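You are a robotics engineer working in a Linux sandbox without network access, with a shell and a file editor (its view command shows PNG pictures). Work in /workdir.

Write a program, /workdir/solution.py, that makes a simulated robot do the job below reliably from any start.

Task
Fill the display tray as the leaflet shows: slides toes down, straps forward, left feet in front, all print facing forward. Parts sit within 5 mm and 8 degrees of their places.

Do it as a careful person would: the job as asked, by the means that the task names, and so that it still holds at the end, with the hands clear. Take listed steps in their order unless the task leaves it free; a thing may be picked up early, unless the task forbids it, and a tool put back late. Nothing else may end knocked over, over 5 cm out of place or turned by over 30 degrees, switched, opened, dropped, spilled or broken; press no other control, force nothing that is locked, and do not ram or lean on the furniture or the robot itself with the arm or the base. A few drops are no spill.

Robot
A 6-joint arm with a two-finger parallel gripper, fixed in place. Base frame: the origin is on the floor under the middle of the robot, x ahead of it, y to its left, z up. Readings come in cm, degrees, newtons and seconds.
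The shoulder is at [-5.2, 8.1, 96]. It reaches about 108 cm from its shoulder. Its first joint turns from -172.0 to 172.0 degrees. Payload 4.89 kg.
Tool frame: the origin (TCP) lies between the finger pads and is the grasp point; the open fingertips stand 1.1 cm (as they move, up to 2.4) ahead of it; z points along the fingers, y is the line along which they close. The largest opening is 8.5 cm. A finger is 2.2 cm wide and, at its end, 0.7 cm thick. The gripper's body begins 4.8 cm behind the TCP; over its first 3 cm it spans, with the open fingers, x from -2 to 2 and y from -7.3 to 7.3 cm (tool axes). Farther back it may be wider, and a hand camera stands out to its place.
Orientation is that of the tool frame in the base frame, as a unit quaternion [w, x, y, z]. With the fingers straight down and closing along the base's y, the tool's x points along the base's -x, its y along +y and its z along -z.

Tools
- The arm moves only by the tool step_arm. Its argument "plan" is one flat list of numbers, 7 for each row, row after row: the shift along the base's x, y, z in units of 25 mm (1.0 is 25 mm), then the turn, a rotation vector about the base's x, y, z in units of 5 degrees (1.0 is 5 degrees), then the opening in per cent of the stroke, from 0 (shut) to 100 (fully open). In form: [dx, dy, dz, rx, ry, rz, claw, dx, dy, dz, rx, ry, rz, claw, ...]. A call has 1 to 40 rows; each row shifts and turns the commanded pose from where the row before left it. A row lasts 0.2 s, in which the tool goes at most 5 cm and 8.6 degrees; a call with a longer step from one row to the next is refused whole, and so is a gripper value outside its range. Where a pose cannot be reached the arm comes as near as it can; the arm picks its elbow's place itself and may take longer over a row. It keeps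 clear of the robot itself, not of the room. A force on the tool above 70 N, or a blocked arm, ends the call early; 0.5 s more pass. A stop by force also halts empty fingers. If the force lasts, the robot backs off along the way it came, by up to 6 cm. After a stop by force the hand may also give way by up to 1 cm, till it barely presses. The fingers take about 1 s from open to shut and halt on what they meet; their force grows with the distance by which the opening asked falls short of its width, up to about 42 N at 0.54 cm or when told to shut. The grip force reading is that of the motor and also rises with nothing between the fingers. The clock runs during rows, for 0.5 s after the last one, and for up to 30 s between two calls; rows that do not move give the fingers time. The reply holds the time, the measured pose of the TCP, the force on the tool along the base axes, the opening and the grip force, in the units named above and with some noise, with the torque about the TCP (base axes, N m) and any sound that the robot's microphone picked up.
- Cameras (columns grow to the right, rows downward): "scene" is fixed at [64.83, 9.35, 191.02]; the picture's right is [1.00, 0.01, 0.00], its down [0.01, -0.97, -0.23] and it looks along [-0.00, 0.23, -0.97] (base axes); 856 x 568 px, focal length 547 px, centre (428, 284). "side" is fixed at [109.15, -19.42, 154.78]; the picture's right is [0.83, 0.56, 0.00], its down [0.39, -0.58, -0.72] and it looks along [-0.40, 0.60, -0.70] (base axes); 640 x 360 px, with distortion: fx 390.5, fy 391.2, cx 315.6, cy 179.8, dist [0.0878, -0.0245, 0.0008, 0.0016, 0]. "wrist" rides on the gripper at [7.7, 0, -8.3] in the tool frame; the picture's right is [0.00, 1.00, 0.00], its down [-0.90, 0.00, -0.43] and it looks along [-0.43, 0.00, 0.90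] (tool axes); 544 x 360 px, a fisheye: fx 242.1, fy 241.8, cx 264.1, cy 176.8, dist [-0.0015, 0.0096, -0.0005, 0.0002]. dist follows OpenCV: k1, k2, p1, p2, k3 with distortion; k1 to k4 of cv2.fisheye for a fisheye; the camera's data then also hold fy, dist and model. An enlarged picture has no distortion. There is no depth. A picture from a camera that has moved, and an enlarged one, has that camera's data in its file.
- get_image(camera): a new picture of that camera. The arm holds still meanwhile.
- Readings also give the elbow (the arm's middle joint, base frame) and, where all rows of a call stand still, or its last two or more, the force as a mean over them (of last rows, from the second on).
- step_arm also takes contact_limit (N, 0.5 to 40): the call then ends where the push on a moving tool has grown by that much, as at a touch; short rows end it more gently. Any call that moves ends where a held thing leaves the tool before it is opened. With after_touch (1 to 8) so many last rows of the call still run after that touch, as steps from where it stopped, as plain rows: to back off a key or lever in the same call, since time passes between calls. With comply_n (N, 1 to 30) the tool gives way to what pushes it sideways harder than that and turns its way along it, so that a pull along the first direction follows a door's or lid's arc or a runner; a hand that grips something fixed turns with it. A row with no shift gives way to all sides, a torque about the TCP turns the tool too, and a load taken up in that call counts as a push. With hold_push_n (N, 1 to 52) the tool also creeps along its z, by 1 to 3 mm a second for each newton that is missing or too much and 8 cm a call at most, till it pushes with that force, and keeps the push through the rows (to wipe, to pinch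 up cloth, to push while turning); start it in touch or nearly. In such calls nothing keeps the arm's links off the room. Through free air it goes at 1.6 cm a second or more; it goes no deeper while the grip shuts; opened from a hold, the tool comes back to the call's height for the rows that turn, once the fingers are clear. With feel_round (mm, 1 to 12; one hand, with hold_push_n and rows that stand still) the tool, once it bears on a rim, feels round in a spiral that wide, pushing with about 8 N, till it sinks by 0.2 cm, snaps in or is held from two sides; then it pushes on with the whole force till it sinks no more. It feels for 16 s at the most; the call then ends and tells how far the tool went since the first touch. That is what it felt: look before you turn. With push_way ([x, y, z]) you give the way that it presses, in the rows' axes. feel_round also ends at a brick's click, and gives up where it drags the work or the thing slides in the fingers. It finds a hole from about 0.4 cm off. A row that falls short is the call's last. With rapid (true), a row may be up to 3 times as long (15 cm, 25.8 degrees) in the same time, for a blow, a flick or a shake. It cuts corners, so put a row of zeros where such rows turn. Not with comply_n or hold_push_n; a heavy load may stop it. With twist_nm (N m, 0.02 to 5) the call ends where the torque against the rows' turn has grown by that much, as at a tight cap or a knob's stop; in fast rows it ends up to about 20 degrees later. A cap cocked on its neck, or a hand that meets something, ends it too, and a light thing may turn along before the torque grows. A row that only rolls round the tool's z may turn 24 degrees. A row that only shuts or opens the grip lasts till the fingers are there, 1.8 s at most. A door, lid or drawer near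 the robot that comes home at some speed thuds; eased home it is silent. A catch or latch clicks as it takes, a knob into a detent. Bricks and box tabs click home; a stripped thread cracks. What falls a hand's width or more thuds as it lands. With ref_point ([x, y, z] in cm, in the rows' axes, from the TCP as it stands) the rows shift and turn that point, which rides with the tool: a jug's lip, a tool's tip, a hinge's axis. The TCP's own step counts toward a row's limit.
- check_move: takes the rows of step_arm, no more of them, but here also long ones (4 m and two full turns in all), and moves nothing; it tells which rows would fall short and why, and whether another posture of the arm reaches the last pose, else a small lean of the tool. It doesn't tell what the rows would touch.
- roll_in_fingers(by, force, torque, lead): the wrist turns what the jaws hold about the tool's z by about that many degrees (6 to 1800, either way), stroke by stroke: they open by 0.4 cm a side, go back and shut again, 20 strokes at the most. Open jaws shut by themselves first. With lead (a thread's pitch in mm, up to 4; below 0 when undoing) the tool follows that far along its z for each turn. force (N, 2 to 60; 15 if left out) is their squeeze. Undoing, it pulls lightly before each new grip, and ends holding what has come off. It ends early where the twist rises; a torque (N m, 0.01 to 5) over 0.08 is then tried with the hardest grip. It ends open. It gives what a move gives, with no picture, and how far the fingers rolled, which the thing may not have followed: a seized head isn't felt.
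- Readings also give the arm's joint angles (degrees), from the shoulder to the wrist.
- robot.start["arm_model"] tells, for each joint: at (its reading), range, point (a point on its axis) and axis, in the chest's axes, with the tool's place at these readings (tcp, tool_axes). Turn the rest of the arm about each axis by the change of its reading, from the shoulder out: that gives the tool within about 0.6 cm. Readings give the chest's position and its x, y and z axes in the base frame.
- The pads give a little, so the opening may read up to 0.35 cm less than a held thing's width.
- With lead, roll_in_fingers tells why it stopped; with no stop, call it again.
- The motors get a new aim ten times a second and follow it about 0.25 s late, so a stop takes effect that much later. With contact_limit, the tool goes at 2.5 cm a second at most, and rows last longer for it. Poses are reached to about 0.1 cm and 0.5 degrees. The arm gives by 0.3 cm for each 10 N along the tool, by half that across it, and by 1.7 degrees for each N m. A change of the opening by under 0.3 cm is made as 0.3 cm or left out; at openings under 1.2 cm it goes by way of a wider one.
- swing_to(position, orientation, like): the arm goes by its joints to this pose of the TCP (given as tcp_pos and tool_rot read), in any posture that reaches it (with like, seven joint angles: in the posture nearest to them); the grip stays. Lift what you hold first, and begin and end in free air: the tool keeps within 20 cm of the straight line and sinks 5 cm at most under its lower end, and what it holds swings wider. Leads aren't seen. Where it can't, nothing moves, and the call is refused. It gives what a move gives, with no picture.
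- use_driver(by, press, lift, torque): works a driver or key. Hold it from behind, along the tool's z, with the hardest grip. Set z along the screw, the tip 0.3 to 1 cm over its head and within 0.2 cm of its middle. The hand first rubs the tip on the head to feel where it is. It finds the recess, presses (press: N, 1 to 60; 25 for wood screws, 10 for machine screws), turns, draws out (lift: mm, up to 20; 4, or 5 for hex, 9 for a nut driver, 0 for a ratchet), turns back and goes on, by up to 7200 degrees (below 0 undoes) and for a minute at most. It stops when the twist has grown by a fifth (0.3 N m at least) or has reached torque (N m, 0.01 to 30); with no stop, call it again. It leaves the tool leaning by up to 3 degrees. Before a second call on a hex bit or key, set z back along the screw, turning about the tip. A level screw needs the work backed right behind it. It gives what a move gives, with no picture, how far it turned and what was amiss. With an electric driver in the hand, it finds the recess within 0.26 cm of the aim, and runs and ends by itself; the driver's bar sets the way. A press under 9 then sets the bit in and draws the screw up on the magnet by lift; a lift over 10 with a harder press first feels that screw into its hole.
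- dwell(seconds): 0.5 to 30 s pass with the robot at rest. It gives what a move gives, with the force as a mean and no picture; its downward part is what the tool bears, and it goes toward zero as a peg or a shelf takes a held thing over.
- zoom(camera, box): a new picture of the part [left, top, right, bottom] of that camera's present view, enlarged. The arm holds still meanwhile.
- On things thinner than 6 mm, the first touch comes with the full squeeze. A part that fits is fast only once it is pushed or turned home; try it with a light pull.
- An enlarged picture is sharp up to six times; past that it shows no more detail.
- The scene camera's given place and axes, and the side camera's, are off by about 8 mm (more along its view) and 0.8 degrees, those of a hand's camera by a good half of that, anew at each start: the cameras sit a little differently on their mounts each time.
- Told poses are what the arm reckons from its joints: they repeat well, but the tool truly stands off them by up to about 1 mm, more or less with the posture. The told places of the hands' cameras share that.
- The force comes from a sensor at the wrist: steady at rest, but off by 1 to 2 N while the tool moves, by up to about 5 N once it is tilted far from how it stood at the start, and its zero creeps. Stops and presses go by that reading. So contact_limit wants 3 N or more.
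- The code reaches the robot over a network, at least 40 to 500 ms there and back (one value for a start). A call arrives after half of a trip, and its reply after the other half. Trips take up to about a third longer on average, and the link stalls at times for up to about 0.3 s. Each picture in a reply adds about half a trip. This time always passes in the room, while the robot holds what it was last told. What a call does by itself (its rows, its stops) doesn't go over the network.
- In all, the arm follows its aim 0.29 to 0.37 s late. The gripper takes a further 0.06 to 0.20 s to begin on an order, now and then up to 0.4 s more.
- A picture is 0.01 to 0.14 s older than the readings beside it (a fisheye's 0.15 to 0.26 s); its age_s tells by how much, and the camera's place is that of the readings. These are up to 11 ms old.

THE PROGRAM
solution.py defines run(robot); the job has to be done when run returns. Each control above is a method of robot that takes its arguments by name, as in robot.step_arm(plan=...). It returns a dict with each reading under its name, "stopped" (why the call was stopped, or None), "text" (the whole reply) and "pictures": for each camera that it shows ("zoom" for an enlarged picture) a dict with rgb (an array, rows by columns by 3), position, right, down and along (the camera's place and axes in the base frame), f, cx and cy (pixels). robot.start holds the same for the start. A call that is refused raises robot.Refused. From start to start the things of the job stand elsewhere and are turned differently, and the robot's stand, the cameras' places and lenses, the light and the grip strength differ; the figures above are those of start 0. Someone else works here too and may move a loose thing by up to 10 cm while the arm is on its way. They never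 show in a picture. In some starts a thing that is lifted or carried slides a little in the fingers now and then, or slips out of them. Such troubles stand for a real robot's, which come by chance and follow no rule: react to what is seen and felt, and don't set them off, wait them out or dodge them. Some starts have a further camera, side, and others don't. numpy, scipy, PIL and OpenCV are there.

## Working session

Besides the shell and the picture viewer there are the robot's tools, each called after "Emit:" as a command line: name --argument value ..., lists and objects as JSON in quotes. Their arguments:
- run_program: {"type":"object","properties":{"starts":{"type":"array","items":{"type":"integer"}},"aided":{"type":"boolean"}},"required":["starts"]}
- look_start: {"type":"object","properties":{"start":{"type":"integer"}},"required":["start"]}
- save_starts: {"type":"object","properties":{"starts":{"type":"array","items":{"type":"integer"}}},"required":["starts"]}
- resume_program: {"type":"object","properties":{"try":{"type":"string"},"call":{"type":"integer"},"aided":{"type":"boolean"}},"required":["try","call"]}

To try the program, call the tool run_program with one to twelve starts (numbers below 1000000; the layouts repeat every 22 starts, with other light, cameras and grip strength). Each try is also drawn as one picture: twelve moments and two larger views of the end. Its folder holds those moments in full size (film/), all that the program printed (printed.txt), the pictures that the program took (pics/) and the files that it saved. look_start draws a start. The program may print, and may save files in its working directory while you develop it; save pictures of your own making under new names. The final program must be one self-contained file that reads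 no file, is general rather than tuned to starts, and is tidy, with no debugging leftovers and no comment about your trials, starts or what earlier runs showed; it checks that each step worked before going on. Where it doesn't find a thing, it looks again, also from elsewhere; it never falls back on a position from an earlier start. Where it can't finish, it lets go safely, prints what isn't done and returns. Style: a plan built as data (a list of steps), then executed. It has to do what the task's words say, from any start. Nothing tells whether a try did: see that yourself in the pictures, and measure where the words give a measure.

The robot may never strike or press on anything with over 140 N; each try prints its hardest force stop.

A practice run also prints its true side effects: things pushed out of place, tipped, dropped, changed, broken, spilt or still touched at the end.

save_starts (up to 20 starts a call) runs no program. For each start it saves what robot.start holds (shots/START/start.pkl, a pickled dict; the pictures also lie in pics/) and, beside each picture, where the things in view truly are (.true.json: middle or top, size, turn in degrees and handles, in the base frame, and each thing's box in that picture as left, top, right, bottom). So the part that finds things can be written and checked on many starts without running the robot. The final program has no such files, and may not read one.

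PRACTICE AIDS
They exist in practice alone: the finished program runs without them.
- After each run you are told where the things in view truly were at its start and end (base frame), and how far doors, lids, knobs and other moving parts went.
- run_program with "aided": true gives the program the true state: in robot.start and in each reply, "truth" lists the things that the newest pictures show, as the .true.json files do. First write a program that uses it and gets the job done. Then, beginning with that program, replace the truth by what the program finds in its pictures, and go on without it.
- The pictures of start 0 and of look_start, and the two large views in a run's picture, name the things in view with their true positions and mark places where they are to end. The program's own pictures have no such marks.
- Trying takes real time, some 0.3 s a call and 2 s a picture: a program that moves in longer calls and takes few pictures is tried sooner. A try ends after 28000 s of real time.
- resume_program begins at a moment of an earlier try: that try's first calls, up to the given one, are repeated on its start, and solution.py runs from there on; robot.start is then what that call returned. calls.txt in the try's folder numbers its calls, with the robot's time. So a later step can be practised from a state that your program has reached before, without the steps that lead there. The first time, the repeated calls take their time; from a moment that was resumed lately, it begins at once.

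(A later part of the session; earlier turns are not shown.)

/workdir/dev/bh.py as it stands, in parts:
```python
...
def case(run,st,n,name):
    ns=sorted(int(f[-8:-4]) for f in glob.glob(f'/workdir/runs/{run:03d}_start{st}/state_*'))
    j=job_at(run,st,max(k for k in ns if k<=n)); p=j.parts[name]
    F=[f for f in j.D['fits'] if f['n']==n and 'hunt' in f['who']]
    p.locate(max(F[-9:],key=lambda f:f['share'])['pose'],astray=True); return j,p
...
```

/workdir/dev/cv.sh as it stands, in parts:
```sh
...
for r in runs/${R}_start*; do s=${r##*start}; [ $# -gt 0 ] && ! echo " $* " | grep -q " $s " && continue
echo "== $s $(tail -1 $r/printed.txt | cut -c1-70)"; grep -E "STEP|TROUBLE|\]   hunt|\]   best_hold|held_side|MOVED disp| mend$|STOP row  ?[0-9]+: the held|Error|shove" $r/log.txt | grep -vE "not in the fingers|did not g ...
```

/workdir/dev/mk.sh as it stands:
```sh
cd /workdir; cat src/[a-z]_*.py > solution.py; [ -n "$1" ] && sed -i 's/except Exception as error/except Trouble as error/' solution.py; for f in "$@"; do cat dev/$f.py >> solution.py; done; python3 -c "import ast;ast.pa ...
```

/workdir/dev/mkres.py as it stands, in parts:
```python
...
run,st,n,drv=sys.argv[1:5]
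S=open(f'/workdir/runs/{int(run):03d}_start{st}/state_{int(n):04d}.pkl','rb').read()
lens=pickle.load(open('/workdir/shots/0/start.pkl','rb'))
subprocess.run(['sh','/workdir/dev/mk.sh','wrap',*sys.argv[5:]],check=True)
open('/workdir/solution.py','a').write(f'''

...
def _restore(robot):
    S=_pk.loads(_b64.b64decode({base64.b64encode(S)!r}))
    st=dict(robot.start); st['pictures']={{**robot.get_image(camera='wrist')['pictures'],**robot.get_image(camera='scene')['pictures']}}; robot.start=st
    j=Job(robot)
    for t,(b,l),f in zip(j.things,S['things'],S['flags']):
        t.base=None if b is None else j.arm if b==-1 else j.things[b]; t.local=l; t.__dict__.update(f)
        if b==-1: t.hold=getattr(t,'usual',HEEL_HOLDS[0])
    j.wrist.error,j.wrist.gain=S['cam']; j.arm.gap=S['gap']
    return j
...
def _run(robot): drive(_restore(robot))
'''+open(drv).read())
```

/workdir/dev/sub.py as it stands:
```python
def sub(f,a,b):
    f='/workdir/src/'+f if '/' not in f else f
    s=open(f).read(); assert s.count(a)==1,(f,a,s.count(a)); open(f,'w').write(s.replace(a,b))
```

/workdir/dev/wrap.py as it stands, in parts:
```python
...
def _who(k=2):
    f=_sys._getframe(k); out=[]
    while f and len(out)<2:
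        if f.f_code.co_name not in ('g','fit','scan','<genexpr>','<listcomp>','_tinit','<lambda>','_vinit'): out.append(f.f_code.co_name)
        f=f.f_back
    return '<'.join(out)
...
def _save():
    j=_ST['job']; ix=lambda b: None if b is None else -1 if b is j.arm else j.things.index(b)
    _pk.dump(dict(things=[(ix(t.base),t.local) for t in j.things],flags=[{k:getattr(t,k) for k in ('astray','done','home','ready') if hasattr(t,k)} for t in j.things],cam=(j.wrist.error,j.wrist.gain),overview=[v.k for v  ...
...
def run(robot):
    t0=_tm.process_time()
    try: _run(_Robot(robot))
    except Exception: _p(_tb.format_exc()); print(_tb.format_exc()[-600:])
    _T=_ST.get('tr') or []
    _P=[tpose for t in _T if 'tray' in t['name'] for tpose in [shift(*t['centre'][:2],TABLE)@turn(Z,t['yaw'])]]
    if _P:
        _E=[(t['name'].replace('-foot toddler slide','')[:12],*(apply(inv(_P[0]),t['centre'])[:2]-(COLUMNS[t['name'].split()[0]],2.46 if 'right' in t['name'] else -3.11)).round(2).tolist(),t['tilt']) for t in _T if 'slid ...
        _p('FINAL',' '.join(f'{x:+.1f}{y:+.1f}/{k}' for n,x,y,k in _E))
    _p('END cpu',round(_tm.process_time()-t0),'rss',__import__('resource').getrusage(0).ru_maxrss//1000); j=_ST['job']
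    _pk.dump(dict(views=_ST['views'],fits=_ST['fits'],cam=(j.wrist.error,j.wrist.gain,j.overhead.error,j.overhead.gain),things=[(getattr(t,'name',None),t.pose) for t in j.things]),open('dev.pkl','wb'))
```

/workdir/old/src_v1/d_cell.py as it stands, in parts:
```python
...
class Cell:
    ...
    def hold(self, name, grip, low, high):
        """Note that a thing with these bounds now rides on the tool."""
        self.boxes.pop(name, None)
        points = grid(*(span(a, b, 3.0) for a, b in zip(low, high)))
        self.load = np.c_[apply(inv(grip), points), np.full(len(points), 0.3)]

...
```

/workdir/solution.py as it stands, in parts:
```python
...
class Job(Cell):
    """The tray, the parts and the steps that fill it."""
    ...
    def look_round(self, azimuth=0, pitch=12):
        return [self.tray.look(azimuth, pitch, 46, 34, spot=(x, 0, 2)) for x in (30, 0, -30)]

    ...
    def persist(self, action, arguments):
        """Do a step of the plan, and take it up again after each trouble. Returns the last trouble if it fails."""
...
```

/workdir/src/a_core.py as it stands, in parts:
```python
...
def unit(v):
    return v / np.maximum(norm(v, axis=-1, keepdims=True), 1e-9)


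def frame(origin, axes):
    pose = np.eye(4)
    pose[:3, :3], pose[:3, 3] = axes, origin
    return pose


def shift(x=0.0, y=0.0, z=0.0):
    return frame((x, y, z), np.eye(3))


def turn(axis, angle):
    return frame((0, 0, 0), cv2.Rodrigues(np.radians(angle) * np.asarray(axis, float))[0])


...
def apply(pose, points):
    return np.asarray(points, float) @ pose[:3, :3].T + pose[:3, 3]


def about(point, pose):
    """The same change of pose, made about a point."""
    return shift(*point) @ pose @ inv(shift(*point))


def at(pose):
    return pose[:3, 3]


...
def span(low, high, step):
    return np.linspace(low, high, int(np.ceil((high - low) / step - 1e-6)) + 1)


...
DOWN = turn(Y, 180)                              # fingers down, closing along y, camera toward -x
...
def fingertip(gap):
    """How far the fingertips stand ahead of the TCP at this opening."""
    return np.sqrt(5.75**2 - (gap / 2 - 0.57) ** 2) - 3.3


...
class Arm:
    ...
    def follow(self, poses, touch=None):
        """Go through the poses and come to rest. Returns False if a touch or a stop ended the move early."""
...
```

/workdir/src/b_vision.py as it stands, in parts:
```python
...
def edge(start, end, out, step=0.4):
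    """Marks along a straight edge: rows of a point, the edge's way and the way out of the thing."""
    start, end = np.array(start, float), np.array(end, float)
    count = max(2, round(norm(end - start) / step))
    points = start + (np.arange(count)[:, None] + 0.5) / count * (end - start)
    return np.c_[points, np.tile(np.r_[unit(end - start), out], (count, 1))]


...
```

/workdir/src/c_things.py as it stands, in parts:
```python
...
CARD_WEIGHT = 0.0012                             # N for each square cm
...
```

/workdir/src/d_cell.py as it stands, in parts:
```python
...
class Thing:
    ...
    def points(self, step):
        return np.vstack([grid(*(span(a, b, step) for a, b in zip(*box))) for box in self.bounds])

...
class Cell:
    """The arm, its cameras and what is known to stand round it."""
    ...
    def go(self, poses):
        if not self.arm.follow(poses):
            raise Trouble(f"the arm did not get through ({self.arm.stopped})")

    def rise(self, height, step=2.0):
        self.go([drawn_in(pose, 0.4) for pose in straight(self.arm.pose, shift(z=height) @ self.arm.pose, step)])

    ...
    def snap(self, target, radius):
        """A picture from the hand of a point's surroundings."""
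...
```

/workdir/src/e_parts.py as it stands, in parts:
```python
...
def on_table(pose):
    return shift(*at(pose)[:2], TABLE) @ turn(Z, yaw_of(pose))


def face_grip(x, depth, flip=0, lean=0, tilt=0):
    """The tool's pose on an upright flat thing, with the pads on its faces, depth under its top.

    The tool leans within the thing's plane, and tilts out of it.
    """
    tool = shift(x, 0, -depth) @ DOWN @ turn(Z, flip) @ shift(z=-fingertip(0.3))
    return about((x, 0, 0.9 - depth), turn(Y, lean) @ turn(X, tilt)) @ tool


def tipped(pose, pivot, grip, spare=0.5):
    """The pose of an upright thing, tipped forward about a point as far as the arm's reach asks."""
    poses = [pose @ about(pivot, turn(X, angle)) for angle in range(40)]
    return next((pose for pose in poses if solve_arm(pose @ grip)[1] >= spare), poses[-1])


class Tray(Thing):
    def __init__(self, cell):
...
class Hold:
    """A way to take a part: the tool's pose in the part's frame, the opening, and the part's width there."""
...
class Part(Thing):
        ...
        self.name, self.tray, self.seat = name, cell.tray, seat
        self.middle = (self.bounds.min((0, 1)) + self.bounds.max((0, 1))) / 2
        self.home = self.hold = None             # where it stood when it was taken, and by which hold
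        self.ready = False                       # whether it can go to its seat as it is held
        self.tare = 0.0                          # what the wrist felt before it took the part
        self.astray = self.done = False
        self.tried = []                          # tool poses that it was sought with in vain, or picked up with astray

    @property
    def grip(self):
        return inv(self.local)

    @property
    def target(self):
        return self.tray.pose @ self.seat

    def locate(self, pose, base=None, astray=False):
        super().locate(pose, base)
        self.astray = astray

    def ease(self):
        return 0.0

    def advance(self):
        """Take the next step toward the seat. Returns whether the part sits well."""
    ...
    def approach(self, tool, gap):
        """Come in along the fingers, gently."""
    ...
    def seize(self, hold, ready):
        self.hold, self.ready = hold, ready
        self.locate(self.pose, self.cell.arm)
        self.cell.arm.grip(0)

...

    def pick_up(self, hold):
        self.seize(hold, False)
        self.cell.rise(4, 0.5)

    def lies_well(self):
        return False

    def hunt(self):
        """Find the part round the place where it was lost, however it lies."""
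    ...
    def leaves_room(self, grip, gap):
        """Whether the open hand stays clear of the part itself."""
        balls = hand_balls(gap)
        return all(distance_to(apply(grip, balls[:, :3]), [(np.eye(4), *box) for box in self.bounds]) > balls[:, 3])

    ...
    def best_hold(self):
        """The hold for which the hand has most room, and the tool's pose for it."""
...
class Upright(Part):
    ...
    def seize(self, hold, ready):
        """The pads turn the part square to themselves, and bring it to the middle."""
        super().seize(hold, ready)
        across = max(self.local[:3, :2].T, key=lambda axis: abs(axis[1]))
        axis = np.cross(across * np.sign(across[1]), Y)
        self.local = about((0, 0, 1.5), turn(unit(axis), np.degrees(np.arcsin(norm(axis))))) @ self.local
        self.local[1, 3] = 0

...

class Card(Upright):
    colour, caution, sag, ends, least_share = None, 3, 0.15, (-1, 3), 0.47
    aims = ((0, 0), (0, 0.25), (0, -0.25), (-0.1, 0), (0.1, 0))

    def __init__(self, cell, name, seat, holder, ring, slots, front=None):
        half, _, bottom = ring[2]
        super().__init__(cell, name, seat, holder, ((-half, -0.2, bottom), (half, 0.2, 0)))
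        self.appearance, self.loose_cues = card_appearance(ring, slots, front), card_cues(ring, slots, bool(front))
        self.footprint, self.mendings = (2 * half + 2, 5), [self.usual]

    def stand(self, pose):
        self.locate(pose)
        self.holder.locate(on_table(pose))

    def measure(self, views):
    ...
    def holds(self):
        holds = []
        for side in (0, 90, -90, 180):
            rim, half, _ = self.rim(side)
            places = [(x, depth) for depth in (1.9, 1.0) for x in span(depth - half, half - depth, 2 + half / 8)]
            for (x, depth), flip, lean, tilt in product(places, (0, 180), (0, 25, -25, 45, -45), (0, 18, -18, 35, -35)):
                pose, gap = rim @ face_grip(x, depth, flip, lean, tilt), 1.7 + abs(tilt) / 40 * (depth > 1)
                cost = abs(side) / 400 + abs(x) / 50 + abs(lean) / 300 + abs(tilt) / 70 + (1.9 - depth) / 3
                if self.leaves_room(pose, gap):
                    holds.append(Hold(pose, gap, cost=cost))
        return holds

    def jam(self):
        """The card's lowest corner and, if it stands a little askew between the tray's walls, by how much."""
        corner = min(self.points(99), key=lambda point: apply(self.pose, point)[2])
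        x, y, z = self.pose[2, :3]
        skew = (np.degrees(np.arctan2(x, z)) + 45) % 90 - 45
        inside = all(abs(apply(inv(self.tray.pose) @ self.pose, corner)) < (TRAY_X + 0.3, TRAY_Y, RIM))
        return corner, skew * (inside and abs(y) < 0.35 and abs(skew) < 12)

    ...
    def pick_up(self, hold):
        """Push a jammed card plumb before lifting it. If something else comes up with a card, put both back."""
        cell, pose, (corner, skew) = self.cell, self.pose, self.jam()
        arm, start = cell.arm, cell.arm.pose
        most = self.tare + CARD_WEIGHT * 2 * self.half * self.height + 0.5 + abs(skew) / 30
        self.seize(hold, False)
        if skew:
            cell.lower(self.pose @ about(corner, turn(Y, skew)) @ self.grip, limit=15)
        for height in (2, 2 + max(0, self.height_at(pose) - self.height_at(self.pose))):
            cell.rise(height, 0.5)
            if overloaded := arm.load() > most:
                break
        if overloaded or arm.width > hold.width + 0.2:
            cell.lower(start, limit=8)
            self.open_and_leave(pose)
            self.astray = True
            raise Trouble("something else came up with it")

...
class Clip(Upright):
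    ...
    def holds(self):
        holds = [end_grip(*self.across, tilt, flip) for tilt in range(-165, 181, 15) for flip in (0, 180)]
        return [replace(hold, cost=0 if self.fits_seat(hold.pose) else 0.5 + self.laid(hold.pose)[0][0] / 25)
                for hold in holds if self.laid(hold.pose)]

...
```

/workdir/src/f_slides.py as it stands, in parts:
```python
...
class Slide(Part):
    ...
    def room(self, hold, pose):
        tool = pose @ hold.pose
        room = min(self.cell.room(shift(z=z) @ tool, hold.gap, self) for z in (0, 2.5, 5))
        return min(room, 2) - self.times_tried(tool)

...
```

View /workdir/v/a.png

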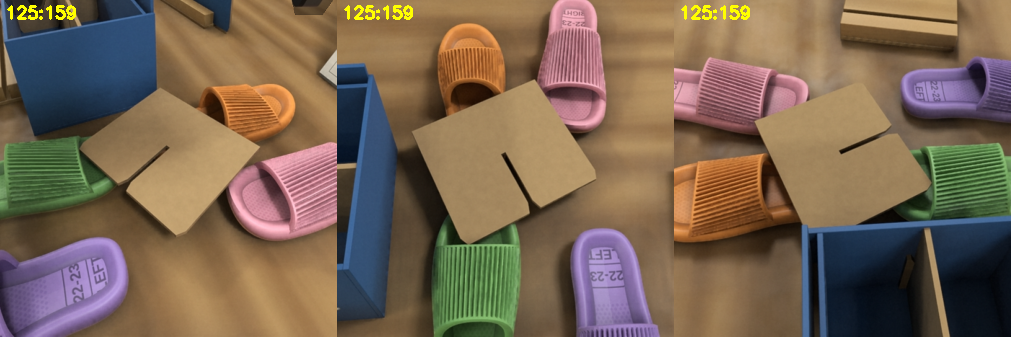

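```bash
cd /workdir && python3 - <<'P'
exec(open('/workdir/dev/sub.py').read())
sub('e_parts.py','''def face_grip(x, depth, flip=0, lean=0, tilt=0):
    """The tool's pose on an upright flat thing, with the pads on its faces, depth under its top.

    The tool leans within the thing's plane, and tilts out of it.
    """
    tool = shift(x, 0, -depth) @ DOWN @ turn(Z, flip) @ shift(z=-fingertip(0.3))
    return about((x, 0, 0.9 - depth), turn(Y, lean) @ turn(X, tilt)) @ tool
''','''def face_grip(x, depth, flip=0, lean=0, tilt=0):
    """The tool's pose on an upright flat thing, with the pads on its faces, depth under its top.

    The tool leans within the thing's plane, and tilts out of it.
    """
    tool = shift(x, 0, -depth) @ DOWN @ turn(Z, flip) @ shift(z=-fingertip(0.3))
    return about((x, 0, 0.9 - depth), turn(Y, lean) @ turn(X, tilt)) @ tool


def hook_grip(x, depth, flip, lean, tilt):
    """A tilted grip and its opening: one fingertip comes down on the card's face, and the other passes its edge."""
    sine, cosine = abs(np.sin(np.radians(tilt))), np.cos(np.radians(tilt))
    bite = depth / cosine**0.75
    tool = turn(Y, lean) @ turn(X, tilt) @ DOWN @ turn(Z, flip) @ shift(z=bite / 2 * cosine - 0.3 * sine - fingertip(0.3))
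    return shift(x, 0, -bite / 2) @ tool, 1.7 + (bite - 0.5) * sine
''')
sub('e_parts.py','''            for (x, depth), flip, lean, tilt in product(places, (0, 180), (0, 25, -25, 45, -45), (0, 18, -18, 35, -35)):
                pose, gap = rim @ face_grip(x, depth, flip, lean, tilt), 1.7 + abs(tilt) / 40 * (depth > 1)
                cost = abs(side) / 400 + abs(x) / 50 + abs(lean) / 300 + abs(tilt) / 70 + (1.9 - depth) / 3
                if self.leaves_room(pose, gap):
                    holds.append(Hold(pose, gap, cost=cost))
''','''            for (x, depth), flip, lean, tilt in product(places, (0, 180), self.LEANS, self.TILTS):
                pose, gap = hook_grip(x, depth, flip, lean, tilt)
                cost = abs(side) / 400 + abs(x) / 50 + abs(lean) / 300 + abs(tilt) / 70 + (1.9 - depth) / 3
                if self.leaves_room(rim @ pose, gap):
                    holds.append(Hold(rim @ pose, gap, cost=cost))
''')
sub('e_parts.py','''    colour, caution, sag, ends, least_share = None, 3, 0.15, (-1, 3), 0.47
''','''    LEANS, TILTS = (0, 25, -25, 45, -45), (0, 18, -18, 35, -35, 50, -50, 65, -65)
    colour, caution, sag, ends = None, 3, 0.15, (-1, 3)
''')
sub('e_parts.py','''    def stand(self, pose):
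        self.locate(pose)
        self.holder.locate(on_table(pose))
''','''    @property
    def least_share(self):
        """One edge of a card that has fallen flat on the tray can look like the top of a seated one."""
        return 0.7 if self.astray else 0.47

    def stand(self, pose):
        self.locate(pose)
        self.holder.locate(on_table(pose))
''')
sub('e_parts.py',"2 * self.half * self.height + 0.5 + abs(skew) / 30","2 * self.half * self.height + 1.3")
P
cat > /tmp/t.py <<'P'
exec(open('/workdir/dev/bh.py').read().split("if __name__")[0])
for run,st,n,name in ((36,125,159,'middle short divider'),(36,125,207,'middle short divider'),(35,125,0,'long divider'),(35,129,206,'left short divider'),(35,129,270,'left short divider'),(33,135,0,'left short divider'),(35,123,277,'left short divider'),(36,132,170,'middle short divider'),(36,129,284,'left short divider')):
    if not n:
        n=[int(l[1:].split()[0]) for l in open(f'/workdir/runs/{run:03d}_start{st}/log.txt') if ']   hunt' in l][-1]
    j,p=case(run,st,n,name); t=time.time()
    try:
        h,tool=p.best_hold(); print(run,st,n,len(p.holds),f"cost {h.cost:.2f} gap {h.gap:.1f} tip {at(h.pose@shift(z=2.4)).round(1)} way {h.pose[:3,2].round(2)} world {tool[:3,2].round(2)} room {j.room(tool,h.gap,p):.1f}",round(time.time()-t,1))
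    except Trouble as e: print(run,st,n,e,round(time.time()-t,1))
P
python3 /tmp/t.py
```

```text
36 125 159 2404 cost 1.26 gap 4.5 tip [-3.4 -0.4 -5.6] way [ 0.38 -0.91  0.18] world [-0.3   0.34 -0.89] room 0.9 2.9
36 125 207 2404 cost 1.26 gap 4.5 tip [-3.4 -0.4 -5.6] way [ 0.38 -0.91  0.18] world [-0.38  0.48 -0.79] room 0.5 2.2
35 125 337 3292 cost 1.17 gap 4.5 tip [-11.4  -0.4  -3.8] way [ 0.42 -0.91  0.  ] world [ 0.4  -0.17 -0.9 ] room 1.0 2.0
35 129 206 2404 cost 1.29 gap 4.5 tip [ 3.4 -0.4 -2. ] way [-0.38 -0.91 -0.18] world [ 0.32 -0.21 -0.92] room 0.7 3.9
35 129 270 2404 cost 1.17 gap 4.5 tip [ 3.4 -0.4 -3.8] way [-0.42 -0.91 -0.  ] world [ 0.49 -0.02 -0.87] room 2.0 3.0
33 135 300 2404 cost 1.40 gap 3.0 tip [-4.4 -0.1 -1. ] way [-0.18 -0.91 -0.38] world [-0.24  0.27 -0.93] room -0.3 1.5
35 123 277 2404 cost 1.04 gap 4.5 tip [-1.1 -0.4 -2. ] way [ 0.18 -0.91 -0.38] world [ 0.31 -0.19 -0.93] room 1.2 1.4
36 132 170 2404 cost 1.21 gap 4.5 tip [ 3.4  0.4 -7.6] way [-0.42  0.91 -0.  ] world [-0.4   0.28 -0.87] room 0.9 3.1
36 129 284 2404 cost 0.87 gap 3.3 tip [ 3.3 -0.4 -1.7] way [-0.27 -0.77 -0.58] world [-0.37  0.04 -0.93] room 0.8 2.9
```

```bash
cd /workdir && cat > dev/mkm.py <<'P'
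# usage: mkm.py driver.py RUN:START:N ... [+module]  -> solution.py that restores whichever state matches the clock
import sys,base64,subprocess,pickle
drv=sys.argv[1]; mods=[a[1:] for a in sys.argv[2:] if a[0]=='+']; SS={}
for a in sys.argv[2:]:
    if a[0]=='+': continue
    run,st,n=a.split(':'); d=f'/workdir/runs/{int(run):03d}_start{st}'
    t=[float(l.split()[1]) for l in open(d+'/calls.txt') if l.split()[0]==n][0]
    SS[t]=base64.b64encode(open(f'{d}/state_{int(n):04d}.pkl','rb').read())
subprocess.run(['sh','/workdir/dev/mk.sh','wrap',*mods],check=True)
src=open('/workdir/dev/mkres.py').read().split("write(f'''")[1].split("'''+open")[0].replace('{{','{').replace('}}','}')
src=src.replace("S=_pk.loads(_b64.b64decode({base64.b64encode(S)!r}))",f"SS={SS!r}; S=_pk.loads(_b64.b64decode(SS[min(SS,key=lambda t:abs(t-robot.start['clock']))]))")
open('/workdir/solution.py','a').write(src+open(drv).read()); print(list(SS))
P
cat > dev/d_card.py <<'P'

TRIES=5
def drive(j):
    p=next(p for p in j.parts.values() if p.astray or p.base is j.arm)
    j.overview=j.look_round()
    print(p.name,j.persist(Job.install,[p.name]))
P
for r in 036_start125 035_start125 035_start129 033_start135 035_start123; do echo $r $(ls runs/$r | grep state | sed 's/state_0*//; s/.pkl//' | tr '\n' ' '); done
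```

```text
036_start125 37 47 61 70 85 98 108 121 125 135 141 163 189 211 233 255 277 299 321 343 365 387
035_start125 37 52 56 71 75 85 91 121 143 165 187 209 231 253 275 297 319
035_start129 37 52 56 71 75 90 94 104 119 123 133 139 162 172 182 188 214 248 274 300 326 355 384 413 442 472 497
033_start135 37 52 56 66 81 85 95 101 124 135 150 172 194 216 238 260 282
035_start123 37 47 53 91 114 124 191 195 205 211 234 244 259 285 311 337 363 389 415 441 467 493 519 545
```

```bash
cd /workdir && python3 dev/mkm.py dev/d_card.py 36:125:141 35:125:121 35:129:188 35:123:259
```

```text
[307.1, 305.4, 461.4, 639.9]
```

Emit:
resume_program --try "036_start125" --call 141 --aided true

```text
start 125: the program ran to its end; ended at 687 s after 122 calls; force stops 0; side effects: none; picture: runs/037_start125/film.png
truly, at the start (base frame, cm): display tray middle [65.1, 62.0, 79.6], turned -44.0 degrees; long divider middle [55.0, 56.2, 79.2], turned -39.0 degrees; short divider middle [84.1, 30.5, 79.2], turned 33.0 degrees; short divider middle [86.0, 27.6, 79.2], turned 33.0 degrees; short divider middle [87.9, 24.7, 79.2], turned 33.0 degrees; pink left-foot toddler slide middle [40.0, 67.5, 76.4], turned -42.0 degrees; pink right-foot toddler slide middle [89.9, 47.6, 76.4], turned 125.0 degrees; pink size clip middle [48.3, 47.9, 77.1], turned -45.0 degrees; green left-foot toddler slide middle [69.2, 39.8, 76.4], turned -48.0 degrees; green right-foot toddler slide middle [45.7, 85.9, 76.4], turned -36.0 degrees; green size clip middle [40.5, 55.6, 77.1], turned -45.0 degrees; orange left-foot toddler slide middle [28.5, 83.4, 76.4], turned 149.0 degrees; orange right-foot toddler slide middle [81.3, 51.6, 76.4], turned -43.0 degrees; orange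 size clip middle [52.3, 44.1, 77.1], turned -45.0 degrees; purple left-foot toddler slide middle [73.4, 31.9, 76.4], turned 134.0 degrees; purple right-foot toddler slide middle [33.0, 71.9, 76.4], turned -45.0 degrees
truly, at the end (base frame, cm): display tray middle [59.8, 58.2, 79.6], turned -45.0 degrees; long divider middle [59.5, 57.9, 79.1], turned -45.0 degrees; short divider middle [54.7, 62.7, 79.1], turned 45.0 degrees; short divider middle [59.5, 57.9, 79.1], turned -134.0 degrees; short divider middle [87.9, 24.7, 79.2], turned 34.0 degrees; pink left-foot toddler slide middle [40.0, 67.5, 76.4], turned -42.0 degrees; pink right-foot toddler slide middle [90.0, 47.5, 76.4], turned 127.0 degrees; pink size clip middle [48.3, 47.9, 77.1], turned -45.0 degrees; green left-foot toddler slide middle [69.1, 39.6, 76.4], turned -46.0 degrees; green right-foot toddler slide middle [45.7, 85.9, 76.4], turned -36.0 degrees; green size clip middle [40.5, 55.6, 77.1], turned -45.0 degrees; orange left-foot toddler slide middle [28.5, 83.4, 76.4], turned 149.0 degrees; orange right-foot toddler slide middle [81.9, 49.9, 76.4], turned -31.0 degrees; orange size clip middle [52.3, 44.1, 77.1], turned -45.0 degrees; purple left-foot toddler slide middle [73.4, 31.9, 76.4], turned 134.0 degrees; purple right-foot toddler slide middle [33.0, 71.9, 76.4], turned -45.0 degrees
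middle short divider None
```

Emit:
resume_program --try "035_start125" --call 121 --aided true

```text
start 125: the program ran to its end; ended at 959 s after 205 calls; force stops 0; side effects: none; picture: runs/038_start125/film.png
truly, at the start (base frame, cm): display tray middle [65.1, 62.0, 79.6], turned -44.0 degrees; long divider middle [55.0, 56.2, 79.2], turned -39.0 degrees; short divider middle [84.1, 30.5, 79.2], turned 33.0 degrees; short divider middle [86.0, 27.6, 79.2], turned 33.0 degrees; short divider middle [87.9, 24.7, 79.2], turned 33.0 degrees; pink left-foot toddler slide middle [40.0, 67.5, 76.4], turned -42.0 degrees; pink right-foot toddler slide middle [89.9, 47.6, 76.4], turned 125.0 degrees; pink size clip middle [48.3, 47.9, 77.1], turned -45.0 degrees; green left-foot toddler slide middle [69.2, 39.8, 76.4], turned -48.0 degrees; green right-foot toddler slide middle [45.7, 85.9, 76.4], turned -36.0 degrees; green size clip middle [40.5, 55.6, 77.1], turned -45.0 degrees; orange left-foot toddler slide middle [28.5, 83.4, 76.4], turned 149.0 degrees; orange right-foot toddler slide middle [81.3, 51.6, 76.4], turned -43.0 degrees; orange size clip middle [52.3, 44.1, 77.1], turned -45.0 degrees; purple left-foot toddler slide middle [73.4, 31.9, 76.4], turned 134.0 degrees; purple right-foot toddler slide middle [33.0, 71.9, 76.4], turned -45.0 degrees
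truly, at the end (base frame, cm): display tray middle [65.3, 62.7, 79.6], turned -42.0 degrees; long divider middle [65.1, 62.5, 79.1], turned -42.0 degrees; short divider middle [84.1, 30.5, 79.2], turned 33.0 degrees; short divider middle [86.0, 27.6, 79.2], turned 33.0 degrees; short divider middle [87.9, 24.7, 79.2], turned 33.0 degrees; pink left-foot toddler slide middle [40.0, 67.5, 76.4], turned -42.0 degrees; pink right-foot toddler slide middle [89.9, 47.6, 76.4], turned 125.0 degrees; pink size clip middle [48.4, 47.9, 77.1], turned -45.0 degrees; green left-foot toddler slide middle [70.2, 39.0, 76.4], turned -44.0 degrees; green right-foot toddler slide middle [45.7, 85.9, 76.4], turned -36.0 degrees; green size clip middle [40.5, 55.6, 77.1], turned -45.0 degrees; orange left-foot toddler slide middle [28.5, 83.4, 76.4], turned 149.0 degrees; orange right-foot toddler slide middle [81.3, 51.6, 76.4], turned -43.0 degrees; orange size clip middle [52.3, 44.0, 77.1], turned -45.0 degrees; purple left-foot toddler slide middle [73.4, 31.9, 76.4], turned 134.0 degrees; purple right-foot toddler slide middle [33.0, 71.9, 76.4], turned -45.0 degrees
long divider None
```

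Emit:
resume_program --try "035_start129" --call 188 --aided true

```text
start 129: the program ran to its end; ended at 829 s after 123 calls; force stops 0; side effects: none; picture: runs/039_start129/film.png
truly, at the start (base frame, cm): display tray middle [52.0, 60.1, 79.6], turned -46.0 degrees; long divider middle [45.0, 49.6, 79.2], turned -35.0 degrees; short divider middle [75.0, 26.4, 79.2], turned 36.0 degrees; short divider middle [77.1, 23.5, 79.2], turned 36.0 degrees; short divider middle [79.1, 20.7, 79.2], turned 36.0 degrees; pink left-foot toddler slide middle [31.3, 68.1, 76.4], turned -43.0 degrees; pink right-foot toddler slide middle [77.1, 41.7, 76.4], turned 131.0 degrees; pink size clip middle [37.8, 44.3, 77.1], turned -42.0 degrees; green left-foot toddler slide middle [58.0, 35.3, 76.4], turned -49.0 degrees; green right-foot toddler slide middle [44.9, 86.3, 76.4], turned -54.0 degrees; green size clip middle [29.6, 51.6, 77.1], turned -42.0 degrees; orange left-foot toddler slide middle [16.3, 80.0, 76.4], turned 119.0 degrees; orange right-foot toddler slide middle [69.6, 48.0, 76.4], turned -56.0 degrees; orange size clip middle [41.9, 40.6, 77.1], turned -42.0 degrees; purple left-foot toddler slide middle [64.3, 29.0, 76.4], turned 139.0 degrees; purple right-foot toddler slide middle [22.0, 70.5, 76.4], turned -47.0 degrees
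truly, at the end (base frame, cm): display tray middle [52.0, 60.1, 79.6], turned -46.0 degrees; long divider middle [51.7, 59.9, 79.1], turned -46.0 degrees; short divider middle [71.2, 13.2, 74.1], turned 137.0 degrees; short divider middle [77.1, 23.6, 79.2], turned 36.0 degrees; short divider middle [79.6, 21.5, 79.2], turned 37.0 degrees; pink left-foot toddler slide middle [31.3, 68.1, 76.4], turned -43.0 degrees; pink right-foot toddler slide middle [77.1, 41.7, 76.4], turned 131.0 degrees; pink size clip middle [37.8, 44.3, 77.1], turned -42.0 degrees; green left-foot toddler slide middle [58.0, 35.3, 76.4], turned -49.0 degrees; green right-foot toddler slide middle [44.9, 86.3, 76.4], turned -54.0 degrees; green size clip middle [29.6, 51.6, 77.1], turned -42.0 degrees; orange left-foot toddler slide middle [16.3, 80.0, 76.4], turned 119.0 degrees; orange right-foot toddler slide middle [70.3, 47.3, 76.4], turned -50.0 degrees; orange size clip middle [41.9, 40.6, 77.1], turned -42.0 degrees; purple left-foot toddler slide middle [64.3, 29.0, 76.4], turned 139.0 degrees; purple right-foot toddler slide middle [22.0, 70.5, 76.4], turned -47.0 degrees
left short divider left short divider: the hand has no room to take it
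```

Emit:
resume_program --try "035_start123" --call 259 --aided true

```text
start 123: the program ran to its end; ended at 1014 s after 135 calls; force stops 0; side effects: none; picture: runs/040_start123/film.png
truly, at the start (base frame, cm): display tray middle [56.4, 57.2, 79.6], turned -48.0 degrees; long divider middle [47.3, 48.5, 79.2], turned -32.0 degrees; short divider middle [74.7, 21.8, 79.2], turned 40.0 degrees; short divider middle [77.0, 19.2, 79.2], turned 40.0 degrees; short divider middle [79.2, 16.5, 79.2], turned 40.0 degrees; pink left-foot toddler slide middle [32.5, 60.5, 76.4], turned -49.0 degrees; pink right-foot toddler slide middle [85.6, 38.8, 76.4], turned 124.0 degrees; pink size clip middle [41.4, 41.8, 77.1], turned -50.0 degrees; green left-foot toddler slide middle [61.6, 33.2, 76.4], turned -56.0 degrees; green right-foot toddler slide middle [40.1, 77.0, 76.4], turned -45.0 degrees; green size clip middle [34.4, 50.3, 77.1], turned -50.0 degrees; orange left-foot toddler slide middle [33.7, 85.8, 76.4], turned 144.0 degrees; orange right-foot toddler slide middle [73.3, 46.2, 76.4], turned -41.0 degrees; orange size clip middle [44.9, 37.6, 77.1], turned -50.0 degrees; purple left-foot toddler slide middle [66.5, 24.9, 76.4], turned 137.0 degrees; purple right-foot toddler slide middle [26.7, 66.5, 76.4], turned -47.0 degrees
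truly, at the end (base frame, cm): display tray middle [55.6, 56.5, 79.6], turned -48.0 degrees; long divider middle [55.4, 56.2, 79.1], turned -48.0 degrees; short divider middle [85.4, 28.1, 74.1], turned 107.0 degrees; short divider middle [77.0, 19.1, 79.2], turned 40.0 degrees; short divider middle [79.3, 16.4, 79.2], turned 40.0 degrees; pink left-foot toddler slide middle [32.5, 60.5, 76.4], turned -49.0 degrees; pink right-foot toddler slide middle [85.6, 38.8, 76.4], turned 124.0 degrees; pink size clip middle [41.3, 41.7, 77.1], turned -50.0 degrees; green left-foot toddler slide middle [61.6, 33.2, 76.4], turned -56.0 degrees; green right-foot toddler slide middle [40.1, 77.0, 76.4], turned -45.0 degrees; green size clip middle [34.3, 50.0, 77.1], turned -50.0 degrees; orange left-foot toddler slide middle [33.7, 85.8, 76.4], turned 144.0 degrees; orange right-foot toddler slide middle [72.4, 46.2, 76.4], turned -47.0 degrees; orange size clip middle [44.9, 37.5, 77.1], turned -50.0 degrees; purple left-foot toddler slide middle [66.5, 24.9, 76.4], turned 137.0 degrees; purple right-foot toddler slide middle [26.7, 66.5, 76.4], turned -47.0 degrees
left short divider left short divider: the hand has no room to take it
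```

```bash
cd /workdir && for r in 037_start125 038_start125 039_start129 040_start123; do echo == $r; grep -E "\]   hunt|best_hold|grip seize|load pick|TROUBLE|held_side|stand_down|sight_st|STOP row +[0-9]+: the|lower feed|sits" runs/$r/log.txt | sed -E 's/[a-z_]+<[a-z_]+//; s/ +/ /g' | cut -c1-150 | head -34; done
```

```text
== 037_start125
[26 369s] hunt at [22.1 3.6 2.8] tilt 87 true 87 err [0.18 0.15 0.07]
[26 369s] best_hold cost 1.26 gap 4.5 tip [ 3.4 0.4 -5.6] way [-0.38 0.91 0.18] world [-0.3 0.35 -0.89] room 0.9
[30 395s] TROUBLE ('it is not in the fingers',) 
[31 396s] TROUBLE ('it is not in the fingers',) 
[53 460s] hunt at [21.8 3.6 2.8] tilt 80 true 79 err [-0.11 -0.19 -0.03]
[53 460s] best_hold cost 1.08 gap 4.5 tip [ 3.4 -0.4 -2. ] way [-0.18 -0.91 -0.38] world [-0.09 -0.21 -0.97] room 0.7
[58 490s] TROUBLE ('it is not in the fingers',) 
[59 492s] TROUBLE ('it is not in the fingers',) 
[81 554s] hunt at [22.1 3.4 2.6] tilt 91 true 89 err [-0.12 -0.18 0.02]
[81 554s] best_hold cost 1.46 gap 2.4 tip [-4.6 -0.1 -8.4] way [ 0.45 -0.77 0.45] world [-0.34 0.61 -0.72] room 1.0
[85 581s] grip 0.0 -> 0.99
[87 585s] load 0.20 w 0.75
[89 592s] load 2.65 w 0.32
[89 592s] held_side -90
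[91 606s] lower left 0.94 off [-0.7 0.05 -0.63 -0.33 -0.42 0.52] F [1.6 0.8 5.8] w 0.32
[96 616s] sight_standing 1.04 true [array([0.99, 0.15])]
[98 623s] grip 0.0 -> 0.32
[99 625s] held_side 0
[101 637s] lower left 0.60 off [-0.38 -0.03 -0.47 0.02 -0.18 0.15] F [ 0.45 -0.56 15.5 ] w 0.29
[106 648s] sight_standing 0.16 true [array([-0.07, -0.05])]
[108 654s] grip 0.0 -> 0.29
[116 674s] lower left 0.09 off [-0.03 -0.11 -0.09 -0.32 -0.02 -0.25] F [ 0.32 -0.56 0.92] w 0.29
[122 686s] sits middle short divider True err [-0.03 0.03 -0.01 -0.87 -0.49 0.24] true [ 0.07 -0.36 5.1 ] (0, 0)
== 038_start125
[26 371s] hunt at [ -2.2 -15.8 2. ] tilt 99 true 101 err [ 0.09 -0.13 -0.03]
[26 371s] best_hold cost 1.17 gap 4.5 tip [-11.4 -0.4 -3.8] way [ 0.42 -0.91 0. ] world [ 0.41 -0.17 -0.9 ] room 0.9
[30 400s] grip 0.0 -> 1.83
[32 403s] load -4.09 w 1.51
[34 409s] load -3.10 w 0.87
[37 419s] TROUBLE ('something else came up with it',) 
[59 488s] hunt at [ -0.8 -15.4 2. ] tilt 100 true 101 err [-0.08 0.09 -0.02]
[59 488s] best_hold cost 1.17 gap 4.5 tip [11.4 0.4 -3.8] way [-0.42 0.91 -0. ] world [ 0.42 -0.15 -0.9 ] room 1.2
[63 514s] grip 0.0 -> 1.88
[65 518s] load -4.66 w 1.51
[67 524s] load -2.86 w 0.87
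[70 533s] TROUBLE ('something else came up with it',) 
[92 599s] hunt at [ 0.6 -15. 2. ] tilt 100 true 101 err [ 0.12 -0.1 -0.04]
[92 599s] best_hold cost 1.17 gap 4.5 tip [-11.4 -0.4 -3.8] way [ 0.42 -0.91 0. ] world [ 0.43 -0.13 -0.89] room 1.2
[96 625s] grip 0.0 -> 1.97
[98 628s] load -4.69 w 1.57
[100 634s] load -3.15 w 0.93
[103 645s] TROUBLE ('something else came up with it',) 
[125 710s] hunt at [ 2. -14.5 2. ] tilt 100 true 102 err [ 0.09 -0.13 -0.05]
[125 710s] best_hold cost 1.26 gap 4.5 tip [-11.4 -0.4 -3.7] way [ 0.38 -0.91 0.18] world [ 0.3 -0.23 -0.93] room 1.2
[129 737s] grip 0.0 -> 1.97
[131 740s] load -4.74 w 1.28
[133 746s] load -2.07 w 0.72
[136 754s] TROUBLE ('something else came up with it',) 
[158 820s] hunt at [ 2.8 -12.6 4.1] tilt 143 true 144 err [ 0.11 -0.19 0.09]
[158 820s] best_hold cost 0.39 gap 1.7 tip [-11.8 0. -5.1] way [0.71 0. 0.71] world [ 0.47 -0.68 -0.57] room 1.2
[162 846s] grip 0.0 -> 0.29
[164 849s] load -5.28 w 0.29
[166 853s] load -5.16 w 0.29
[166 853s] held_side -90
[168 868s] lower left 0.49 off [-0.32 0.07 -0.38 -0.06 -0.19 0.2 ] F [ 0.18 0.81 12.07] w 0.29
[173 878s] sight_standing -0.09 true [array([0.11, 0.45])]
[175 885s] grip 0.0 -> 0.29
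[176 887s] held_side 0
== 039_start129
[26 524s] hunt at [ 45.5 -17.7 1.4] tilt 75 true 75 err [-0.04 0.04 0.02]
[26 524s] best_hold cost 1.29 gap 4.5 tip [-3.4 0.4 -2. ] way [ 0.38 0.91 -0.18] world [ 0.32 -0.21 -0.92] room 0.8
[30 548s] TROUBLE ('it is not in the fingers',) 
[31 549s] TROUBLE ('it is not in the fingers',) 
[57 619s] hunt at [ 47.1 -18.6 0.2] tilt 91 true 90 err [-0.04 -0.13 -0.05]
[57 619s] TROUBLE ('the hand has no room to take it',) 
[79 688s] hunt at [ 47.1 -18.5 0.2] tilt 91 true 90 err [-0.06 -0.15 -0.03]
[79 688s] TROUBLE ('the hand has no room to take it',) 
[101 758s] hunt at [ 47.1 -18.6 0.3] tilt 91 true 90 err [-0.05 -0.18 -0.02]
[101 758s] TROUBLE ('the hand has no room to take it',) 
[123 829s] hunt at [ 47.1 -18.6 0.3] tilt 91 true 90 err [ 0.05 0.17 -0.04]
[123 829s] TROUBLE ('the hand has no room to take it',) 
== 040_start123
[26 697s] hunt at [40.8 2.8 1.3] tilt 82 true 82 err [0.11 0.02 0.01]
[26 697s] best_hold cost 1.04 gap 4.5 tip [ 1.1 0.4 -2. ] way [-0.18 0.91 -0.38] world [ 0.31 -0.19 -0.93] room 1.2
[30 719s] TROUBLE ('it is not in the fingers',) 
[31 720s] TROUBLE ('it is not in the fingers',) 
[57 787s] hunt at [41. 3.1 0.3] tilt 89 true 90 err [0.08 0.25 0.03]
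[57 787s] TROUBLE ('the hand has no room to take it',) 
[83 861s] hunt at [41. 3.2 0.4] tilt 89 true 90 err [0.09 0.27 0.04]
[83 861s] TROUBLE ('the hand has no room to take it',) 
[109 936s] hunt at [41. 3.1 0.3] tilt 90 true 90 err [0.08 0.22 0.02]
[109 936s] TROUBLE ('the hand has no room to take it',) 
[135 1014s] hunt at [41. 3.1 0.4] tilt 89 true 90 err [0.09 0.25 0.05]
[135 1014s] TROUBLE ('the hand has no room to take it',) 
```

```bash
cd /workdir && python3 - <<'P'
exec(open('/workdir/dev/sub.py').read())
sub('e_parts.py','''    def pick_up(self, hold):
        """Push a jammed card plumb before lifting it. If something else comes up with a card, put both back."""
        cell, pose, (corner, skew) = self.cell, self.pose, self.jam()
        arm, start = cell.arm, cell.arm.pose
        most = self.tare + CARD_WEIGHT * 2 * self.half * self.height + 1.3
        self.seize(hold, False)
''','''    def pry(self, hold):
        """Raise the card's edge on the lower finger, about its far edge, till it lies nearly along the fingers."""
        pose, tool = self.pose, self.cell.arm.pose
        up, tilt = -np.sign(hold.pose[1, 2]) * pose[:3, 1], np.degrees(np.arcsin(abs(hold.pose[1, 2])))
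        if tilt > 40:
            way, across = unit(tool[:3, 2] - up * (up @ tool[:3, 2])), tool[:3, 1] * np.sign(up @ tool[:3, 1])
            far = max(apply(pose, self.points(99)), key=lambda point: point @ way)
            pad = apply(tool, (0, 0, fingertip(hold.gap) - 1)) - across * hold.gap / 2
            arc = [shift(*way * PUSH * (1 + angle / 15)) @ about(far, turn(np.cross(up, way), angle))
                   for angle in span(0, tilt - 30, 3)]
            self.cell.arm.follow([shift(*apply(step, pad + 0.6 * across) - pad) @ tool for step in arc], touch=15)
            self.locate(arc[-1] @ pose, astray=True)

    def pick_up(self, hold):
        """Push a jammed card plumb before lifting it. If something else comes up with a card, put both back."""
        cell, pose, (corner, skew) = self.cell, self.pose, self.jam()
        arm, start = cell.arm, cell.arm.pose
        most = self.tare + CARD_WEIGHT * 2 * self.half * self.height + 1.3
        self.pry(hold)
        self.seize(hold, False)
''')
sub('e_parts.py','class Card(Upright):','PUSH = 0.25\n\n\nclass Card(Upright):')
P
cat > dev/d_pry.py <<'P'

def _ct(j,p,tag):
    v=j.snap(apply(p.pose,p.middle),12); c=apply(p.pose,p.middle)
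    t=min([t for t in _ST['tr'] if 'divider' in t['name']],key=lambda t:norm(t['centre']-c))
    print(tag,'err',apply(inv(p.pose),t['centre'])-p.middle,'z',t['centre'][2],'tilt',t['tilt'],'model',round(np.degrees(np.arccos(p.pose[2,2]))),'w',j.arm.width,'F',j.arm.force)
def drive(j):
    p=next(p for p in j.parts.values() if p.astray or p.base is j.arm)
    p.hunt(); hold,tool=p.best_hold(); print(hold.gap,hold.pose[:3,2],tool[:3,2])
    p.approach(tool,hold.gap); _ct(j,p,'at'); _save(); print(_ST['n'])
    p.pry(hold); _ct(j,p,'pried')
    p.seize(hold,False); _ct(j,p,'seized')
    j.rise(8); _ct(j,p,'up')
P
python3 dev/mkm.py dev/d_pry.py 36:125:141 35:125:121 35:129:188 35:123:259
```

```text
[307.1, 305.4, 461.4, 639.9]
```

Emit:
resume_program --try "035_start123" --call 259 --aided true

```text
start 123: the program ran to its end; ended at 715 s after 27 calls; force stops 0; side effects: none; picture: runs/041_start123/film.png
truly, at the start (base frame, cm): display tray middle [56.4, 57.2, 79.6], turned -48.0 degrees; long divider middle [47.3, 48.5, 79.2], turned -32.0 degrees; short divider middle [74.7, 21.8, 79.2], turned 40.0 degrees; short divider middle [77.0, 19.2, 79.2], turned 40.0 degrees; short divider middle [79.2, 16.5, 79.2], turned 40.0 degrees; pink left-foot toddler slide middle [32.5, 60.5, 76.4], turned -49.0 degrees; pink right-foot toddler slide middle [85.6, 38.8, 76.4], turned 124.0 degrees; pink size clip middle [41.4, 41.8, 77.1], turned -50.0 degrees; green left-foot toddler slide middle [61.6, 33.2, 76.4], turned -56.0 degrees; green right-foot toddler slide middle [40.1, 77.0, 76.4], turned -45.0 degrees; green size clip middle [34.4, 50.3, 77.1], turned -50.0 degrees; orange left-foot toddler slide middle [33.7, 85.8,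 76.4], turned 144.0 degrees; orange right-foot toddler slide middle [73.3, 46.2, 76.4], turned -41.0 degrees; orange size clip middle [44.9, 37.6, 77.1], turned -50.0 degrees; purple left-foot toddler slide middle [66.5, 24.9, 76.4], turned 137.0 degrees; purple right-foot toddler slide middle [26.7, 66.5, 76.4], turned -47.0 degrees
truly, at the end (base frame, cm): display tray middle [55.6, 56.5, 79.6], turned -48.0 degrees; long divider middle [55.4, 56.2, 79.1], turned -48.0 degrees; short divider middle [85.8, 28.1, 74.1], turned 102.0 degrees; short divider middle [77.0, 19.1, 79.2], turned 40.0 degrees; short divider middle [79.3, 16.4, 79.2], turned 40.0 degrees; pink left-foot toddler slide middle [32.5, 60.5, 76.4], turned -49.0 degrees; pink right-foot toddler slide middle [85.6, 38.8, 76.4], turned 124.0 degrees; pink size clip middle [41.3, 41.7, 77.1], turned -50.0 degrees; green left-foot toddler slide middle [61.6, 33.2, 76.4], turned -56.0 degrees; green right-foot toddler slide middle [40.1, 77.0, 76.4], turned -45.0 degrees; green size clip middle [34.3, 50.0, 77.1], turned -50.0 degrees; orange left-foot toddler slide middle [33.7, 85.8, 76.4], turned 144.0 degrees; orange right-foot toddler slide middle [72.4, 46.2, 76.4], turned -47.0 degrees; orange size clip middle [44.9, 37.5, 77.1], turned -50.0 degrees; purple left-foot toddler slide middle [66.5, 24.9, 76.4], turned 137.0 degrees; purple right-foot toddler slide middle [26.7, 66.5, 76.4], turned -47.0 degrees
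4.532093791106274 [-0.18  0.91 -0.38] [ 0.31 -0.19 -0.93]
at err [ 0.12  0.08 -0.04] z 75.3 tilt 81 model 82 w 4.59 F [0.31 0.16 0.99]
24
pried err [-0.46  4.68 -2.01] z 74.1 tilt 90 model 50 w 4.59 F [-0.2  -0.35  0.54]
^^^^
  File "solution.py", line 2310, in drive
    p.seize(hold,False); _ct(j,p,'seized')
    ~~~~~~~^^^^^^^^^^^^
  File "solution.py", line 1414, in seize
    super().seize(hold, ready)
    ~~~~~~~~~~~~~^^^^^^^^^^^^^
  File "solution.py", line 1212, in seize
    self.cell.arm.grip(0)
    ~~~~~~~~~~~~~~~~~~^^^
  File "solution.py", line 2227, in g
    r=f(s,*a,**k); t=show(s,a,r)
  File "solution.py", line 248, in grip
    self.follow([])
    ~~~~~~~~~~~^^^^
  File "solution.py", line 234, in follow
    raise EmptyHand("it is not in the fingers")
<run_path>.EmptyHand: it is not in the fingers
```

Emit:
resume_program --try "036_start125" --call 141 --aided true

```text
start 125: the program ran to its end; ended at 391 s after 27 calls; force stops 0; side effects: none; picture: runs/042_start125/film.png
truly, at the start (base frame, cm): display tray middle [65.1, 62.0, 79.6], turned -44.0 degrees; long divider middle [55.0, 56.2, 79.2], turned -39.0 degrees; short divider middle [84.1, 30.5, 79.2], turned 33.0 degrees; short divider middle [86.0, 27.6, 79.2], turned 33.0 degrees; short divider middle [87.9, 24.7, 79.2], turned 33.0 degrees; pink left-foot toddler slide middle [40.0, 67.5, 76.4], turned -42.0 degrees; pink right-foot toddler slide middle [89.9, 47.6, 76.4], turned 125.0 degrees; pink size clip middle [48.3, 47.9, 77.1], turned -45.0 degrees; green left-foot toddler slide middle [69.2, 39.8, 76.4], turned -48.0 degrees; green right-foot toddler slide middle [45.7, 85.9, 76.4], turned -36.0 degrees; green size clip middle [40.5, 55.6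, 77.1], turned -45.0 degrees; orange left-foot toddler slide middle [28.5, 83.4, 76.4], turned 149.0 degrees; orange right-foot toddler slide middle [81.3, 51.6, 76.4], turned -43.0 degrees; orange size clip middle [52.3, 44.1, 77.1], turned -45.0 degrees; purple left-foot toddler slide middle [73.4, 31.9, 76.4], turned 134.0 degrees; purple right-foot toddler slide middle [33.0, 71.9, 76.4], turned -45.0 degrees
truly, at the end (base frame, cm): display tray middle [59.9, 58.4, 79.6], turned -44.0 degrees; long divider middle [59.7, 58.1, 79.1], turned -44.0 degrees; short divider middle [54.9, 62.9, 79.1], turned 46.0 degrees; short divider middle [77.9, 45.7, 76.6], turned -22.0 degrees; short divider middle [87.9, 24.7, 79.2], turned 34.0 degrees; pink left-foot toddler slide middle [40.0, 67.5, 76.4], turned -42.0 degrees; pink right-foot toddler slide middle [89.9, 47.6, 76.4], turned 125.0 degrees; pink size clip middle [48.3, 47.9, 77.1], turned -45.0 degrees; green left-foot toddler slide middle [69.1, 39.8, 76.4], turned -46.0 degrees; green right-foot toddler slide middle [45.7, 85.9, 76.4], turned -36.0 degrees; green size clip middle [40.5, 55.6, 77.1], turned -45.0 degrees; orange left-foot toddler slide middle [28.5, 83.4, 76.4], turned 149.0 degrees; orange right-foot toddler slide middle [81.3, 51.6, 76.4], turned -43.0 degrees; orange size clip middle [52.3, 44.1, 77.1], turned -45.0 degrees; purple left-foot toddler slide middle [73.4, 31.9, 76.4], turned 134.0 degrees; purple right-foot toddler slide middle [33.0, 71.9, 76.4], turned -45.0 degrees
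4.532093791106274 [-0.38  0.91  0.18] [-0.31  0.35 -0.88]
at err [-0.19  0.24  0.14] z 76.6 tilt 81 model 88 w 4.47 F [ 0.    1.2  -1.44]
24
pried err [-0.76  4.49  0.32] z 76.6 tilt 82 model 102 w 4.47 F [-0.68  0.97 -1.83]
^^^^
  File "solution.py", line 2310, in drive
    p.seize(hold,False); _ct(j,p,'seized')
    ~~~~~~~^^^^^^^^^^^^
  File "solution.py", line 1414, in seize
    super().seize(hold, ready)
    ~~~~~~~~~~~~~^^^^^^^^^^^^^
  File "solution.py", line 1212, in seize
    self.cell.arm.grip(0)
    ~~~~~~~~~~~~~~~~~~^^^
  File "solution.py", line 2227, in g
    r=f(s,*a,**k); t=show(s,a,r)
  File "solution.py", line 248, in grip
    self.follow([])
    ~~~~~~~~~~~^^^^
  File "solution.py", line 234, in follow
    raise EmptyHand("it is not in the fingers")
<run_path>.EmptyHand: it is not in the fingers
```

```bash
cd /workdir && python3 - <<'P'
import re
s=open('src/e_parts.py').read()
a=s.index('    def pry(self, hold):'); b=s.index('    def pick_up(self, hold):\n        """Push')
s=s[:a]+'''    def pry(self, hold):
        """Raise the card's edge on one finger, about its far edge, while the other keeps bearing on its face."""
        arm, tool, pose = self.cell.arm, self.cell.arm.pose, self.pose
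        up, along = -np.sign(hold.pose[1, 2]) * pose[:3, 1], tool[:3, 2]
        across, way = tool[:3, 1] * np.sign(up @ tool[:3, 1]), unit(along - up * (up @ along))
        points = apply(pose, self.points(0.4))
        far = points[np.argmax(points @ way)]
        lip = min(points[abs((points - at(tool)) @ tool[:3, 0]) < 1.1], key=lambda point: point @ across)
        bite, tilt = fingertip(hold.gap) - (lip - at(tool)) @ along, np.degrees(np.arcsin(-up @ along))
        for angle in range(0, int(tilt) - 36, 4):
            step, slope = about(far, turn(np.cross(up, way), angle)), np.radians(tilt - angle)
            arm.gap = max(1.25, (bite * np.sin(slope) + PUSH) / np.cos(slope))
            place = apply(step, lip) + (bite - fingertip(arm.gap)) * along + arm.gap / 2 * across
            self.cell.go([frame(place, tool[:3, :3])])
            self.locate(step @ pose, astray=True)

'''+s[b:]
s=s.replace('PUSH = 0.25','PUSH = 0.05')
open('src/e_parts.py','w').write(s)
P
cat >> dev/d_pry.py <<'P'
_go=Cell.go
def _go2(s,poses):
    _go(s,poses)
    if 'pry' in _who(2): _ct(s,next(p for p in s.parts.values() if p.astray),f'gap {s.arm.gap:.2f}')
Cell.go=_go2
P
sed -i 's/_tb.format_exc()\[-600:\]/_tb.format_exc()[-160:]/' dev/wrap.py
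python3 dev/mkm.py dev/d_pry.py 36:125:141 35:125:121 35:129:188 35:123:259
```

```text
[307.1, 305.4, 461.4, 639.9]
```

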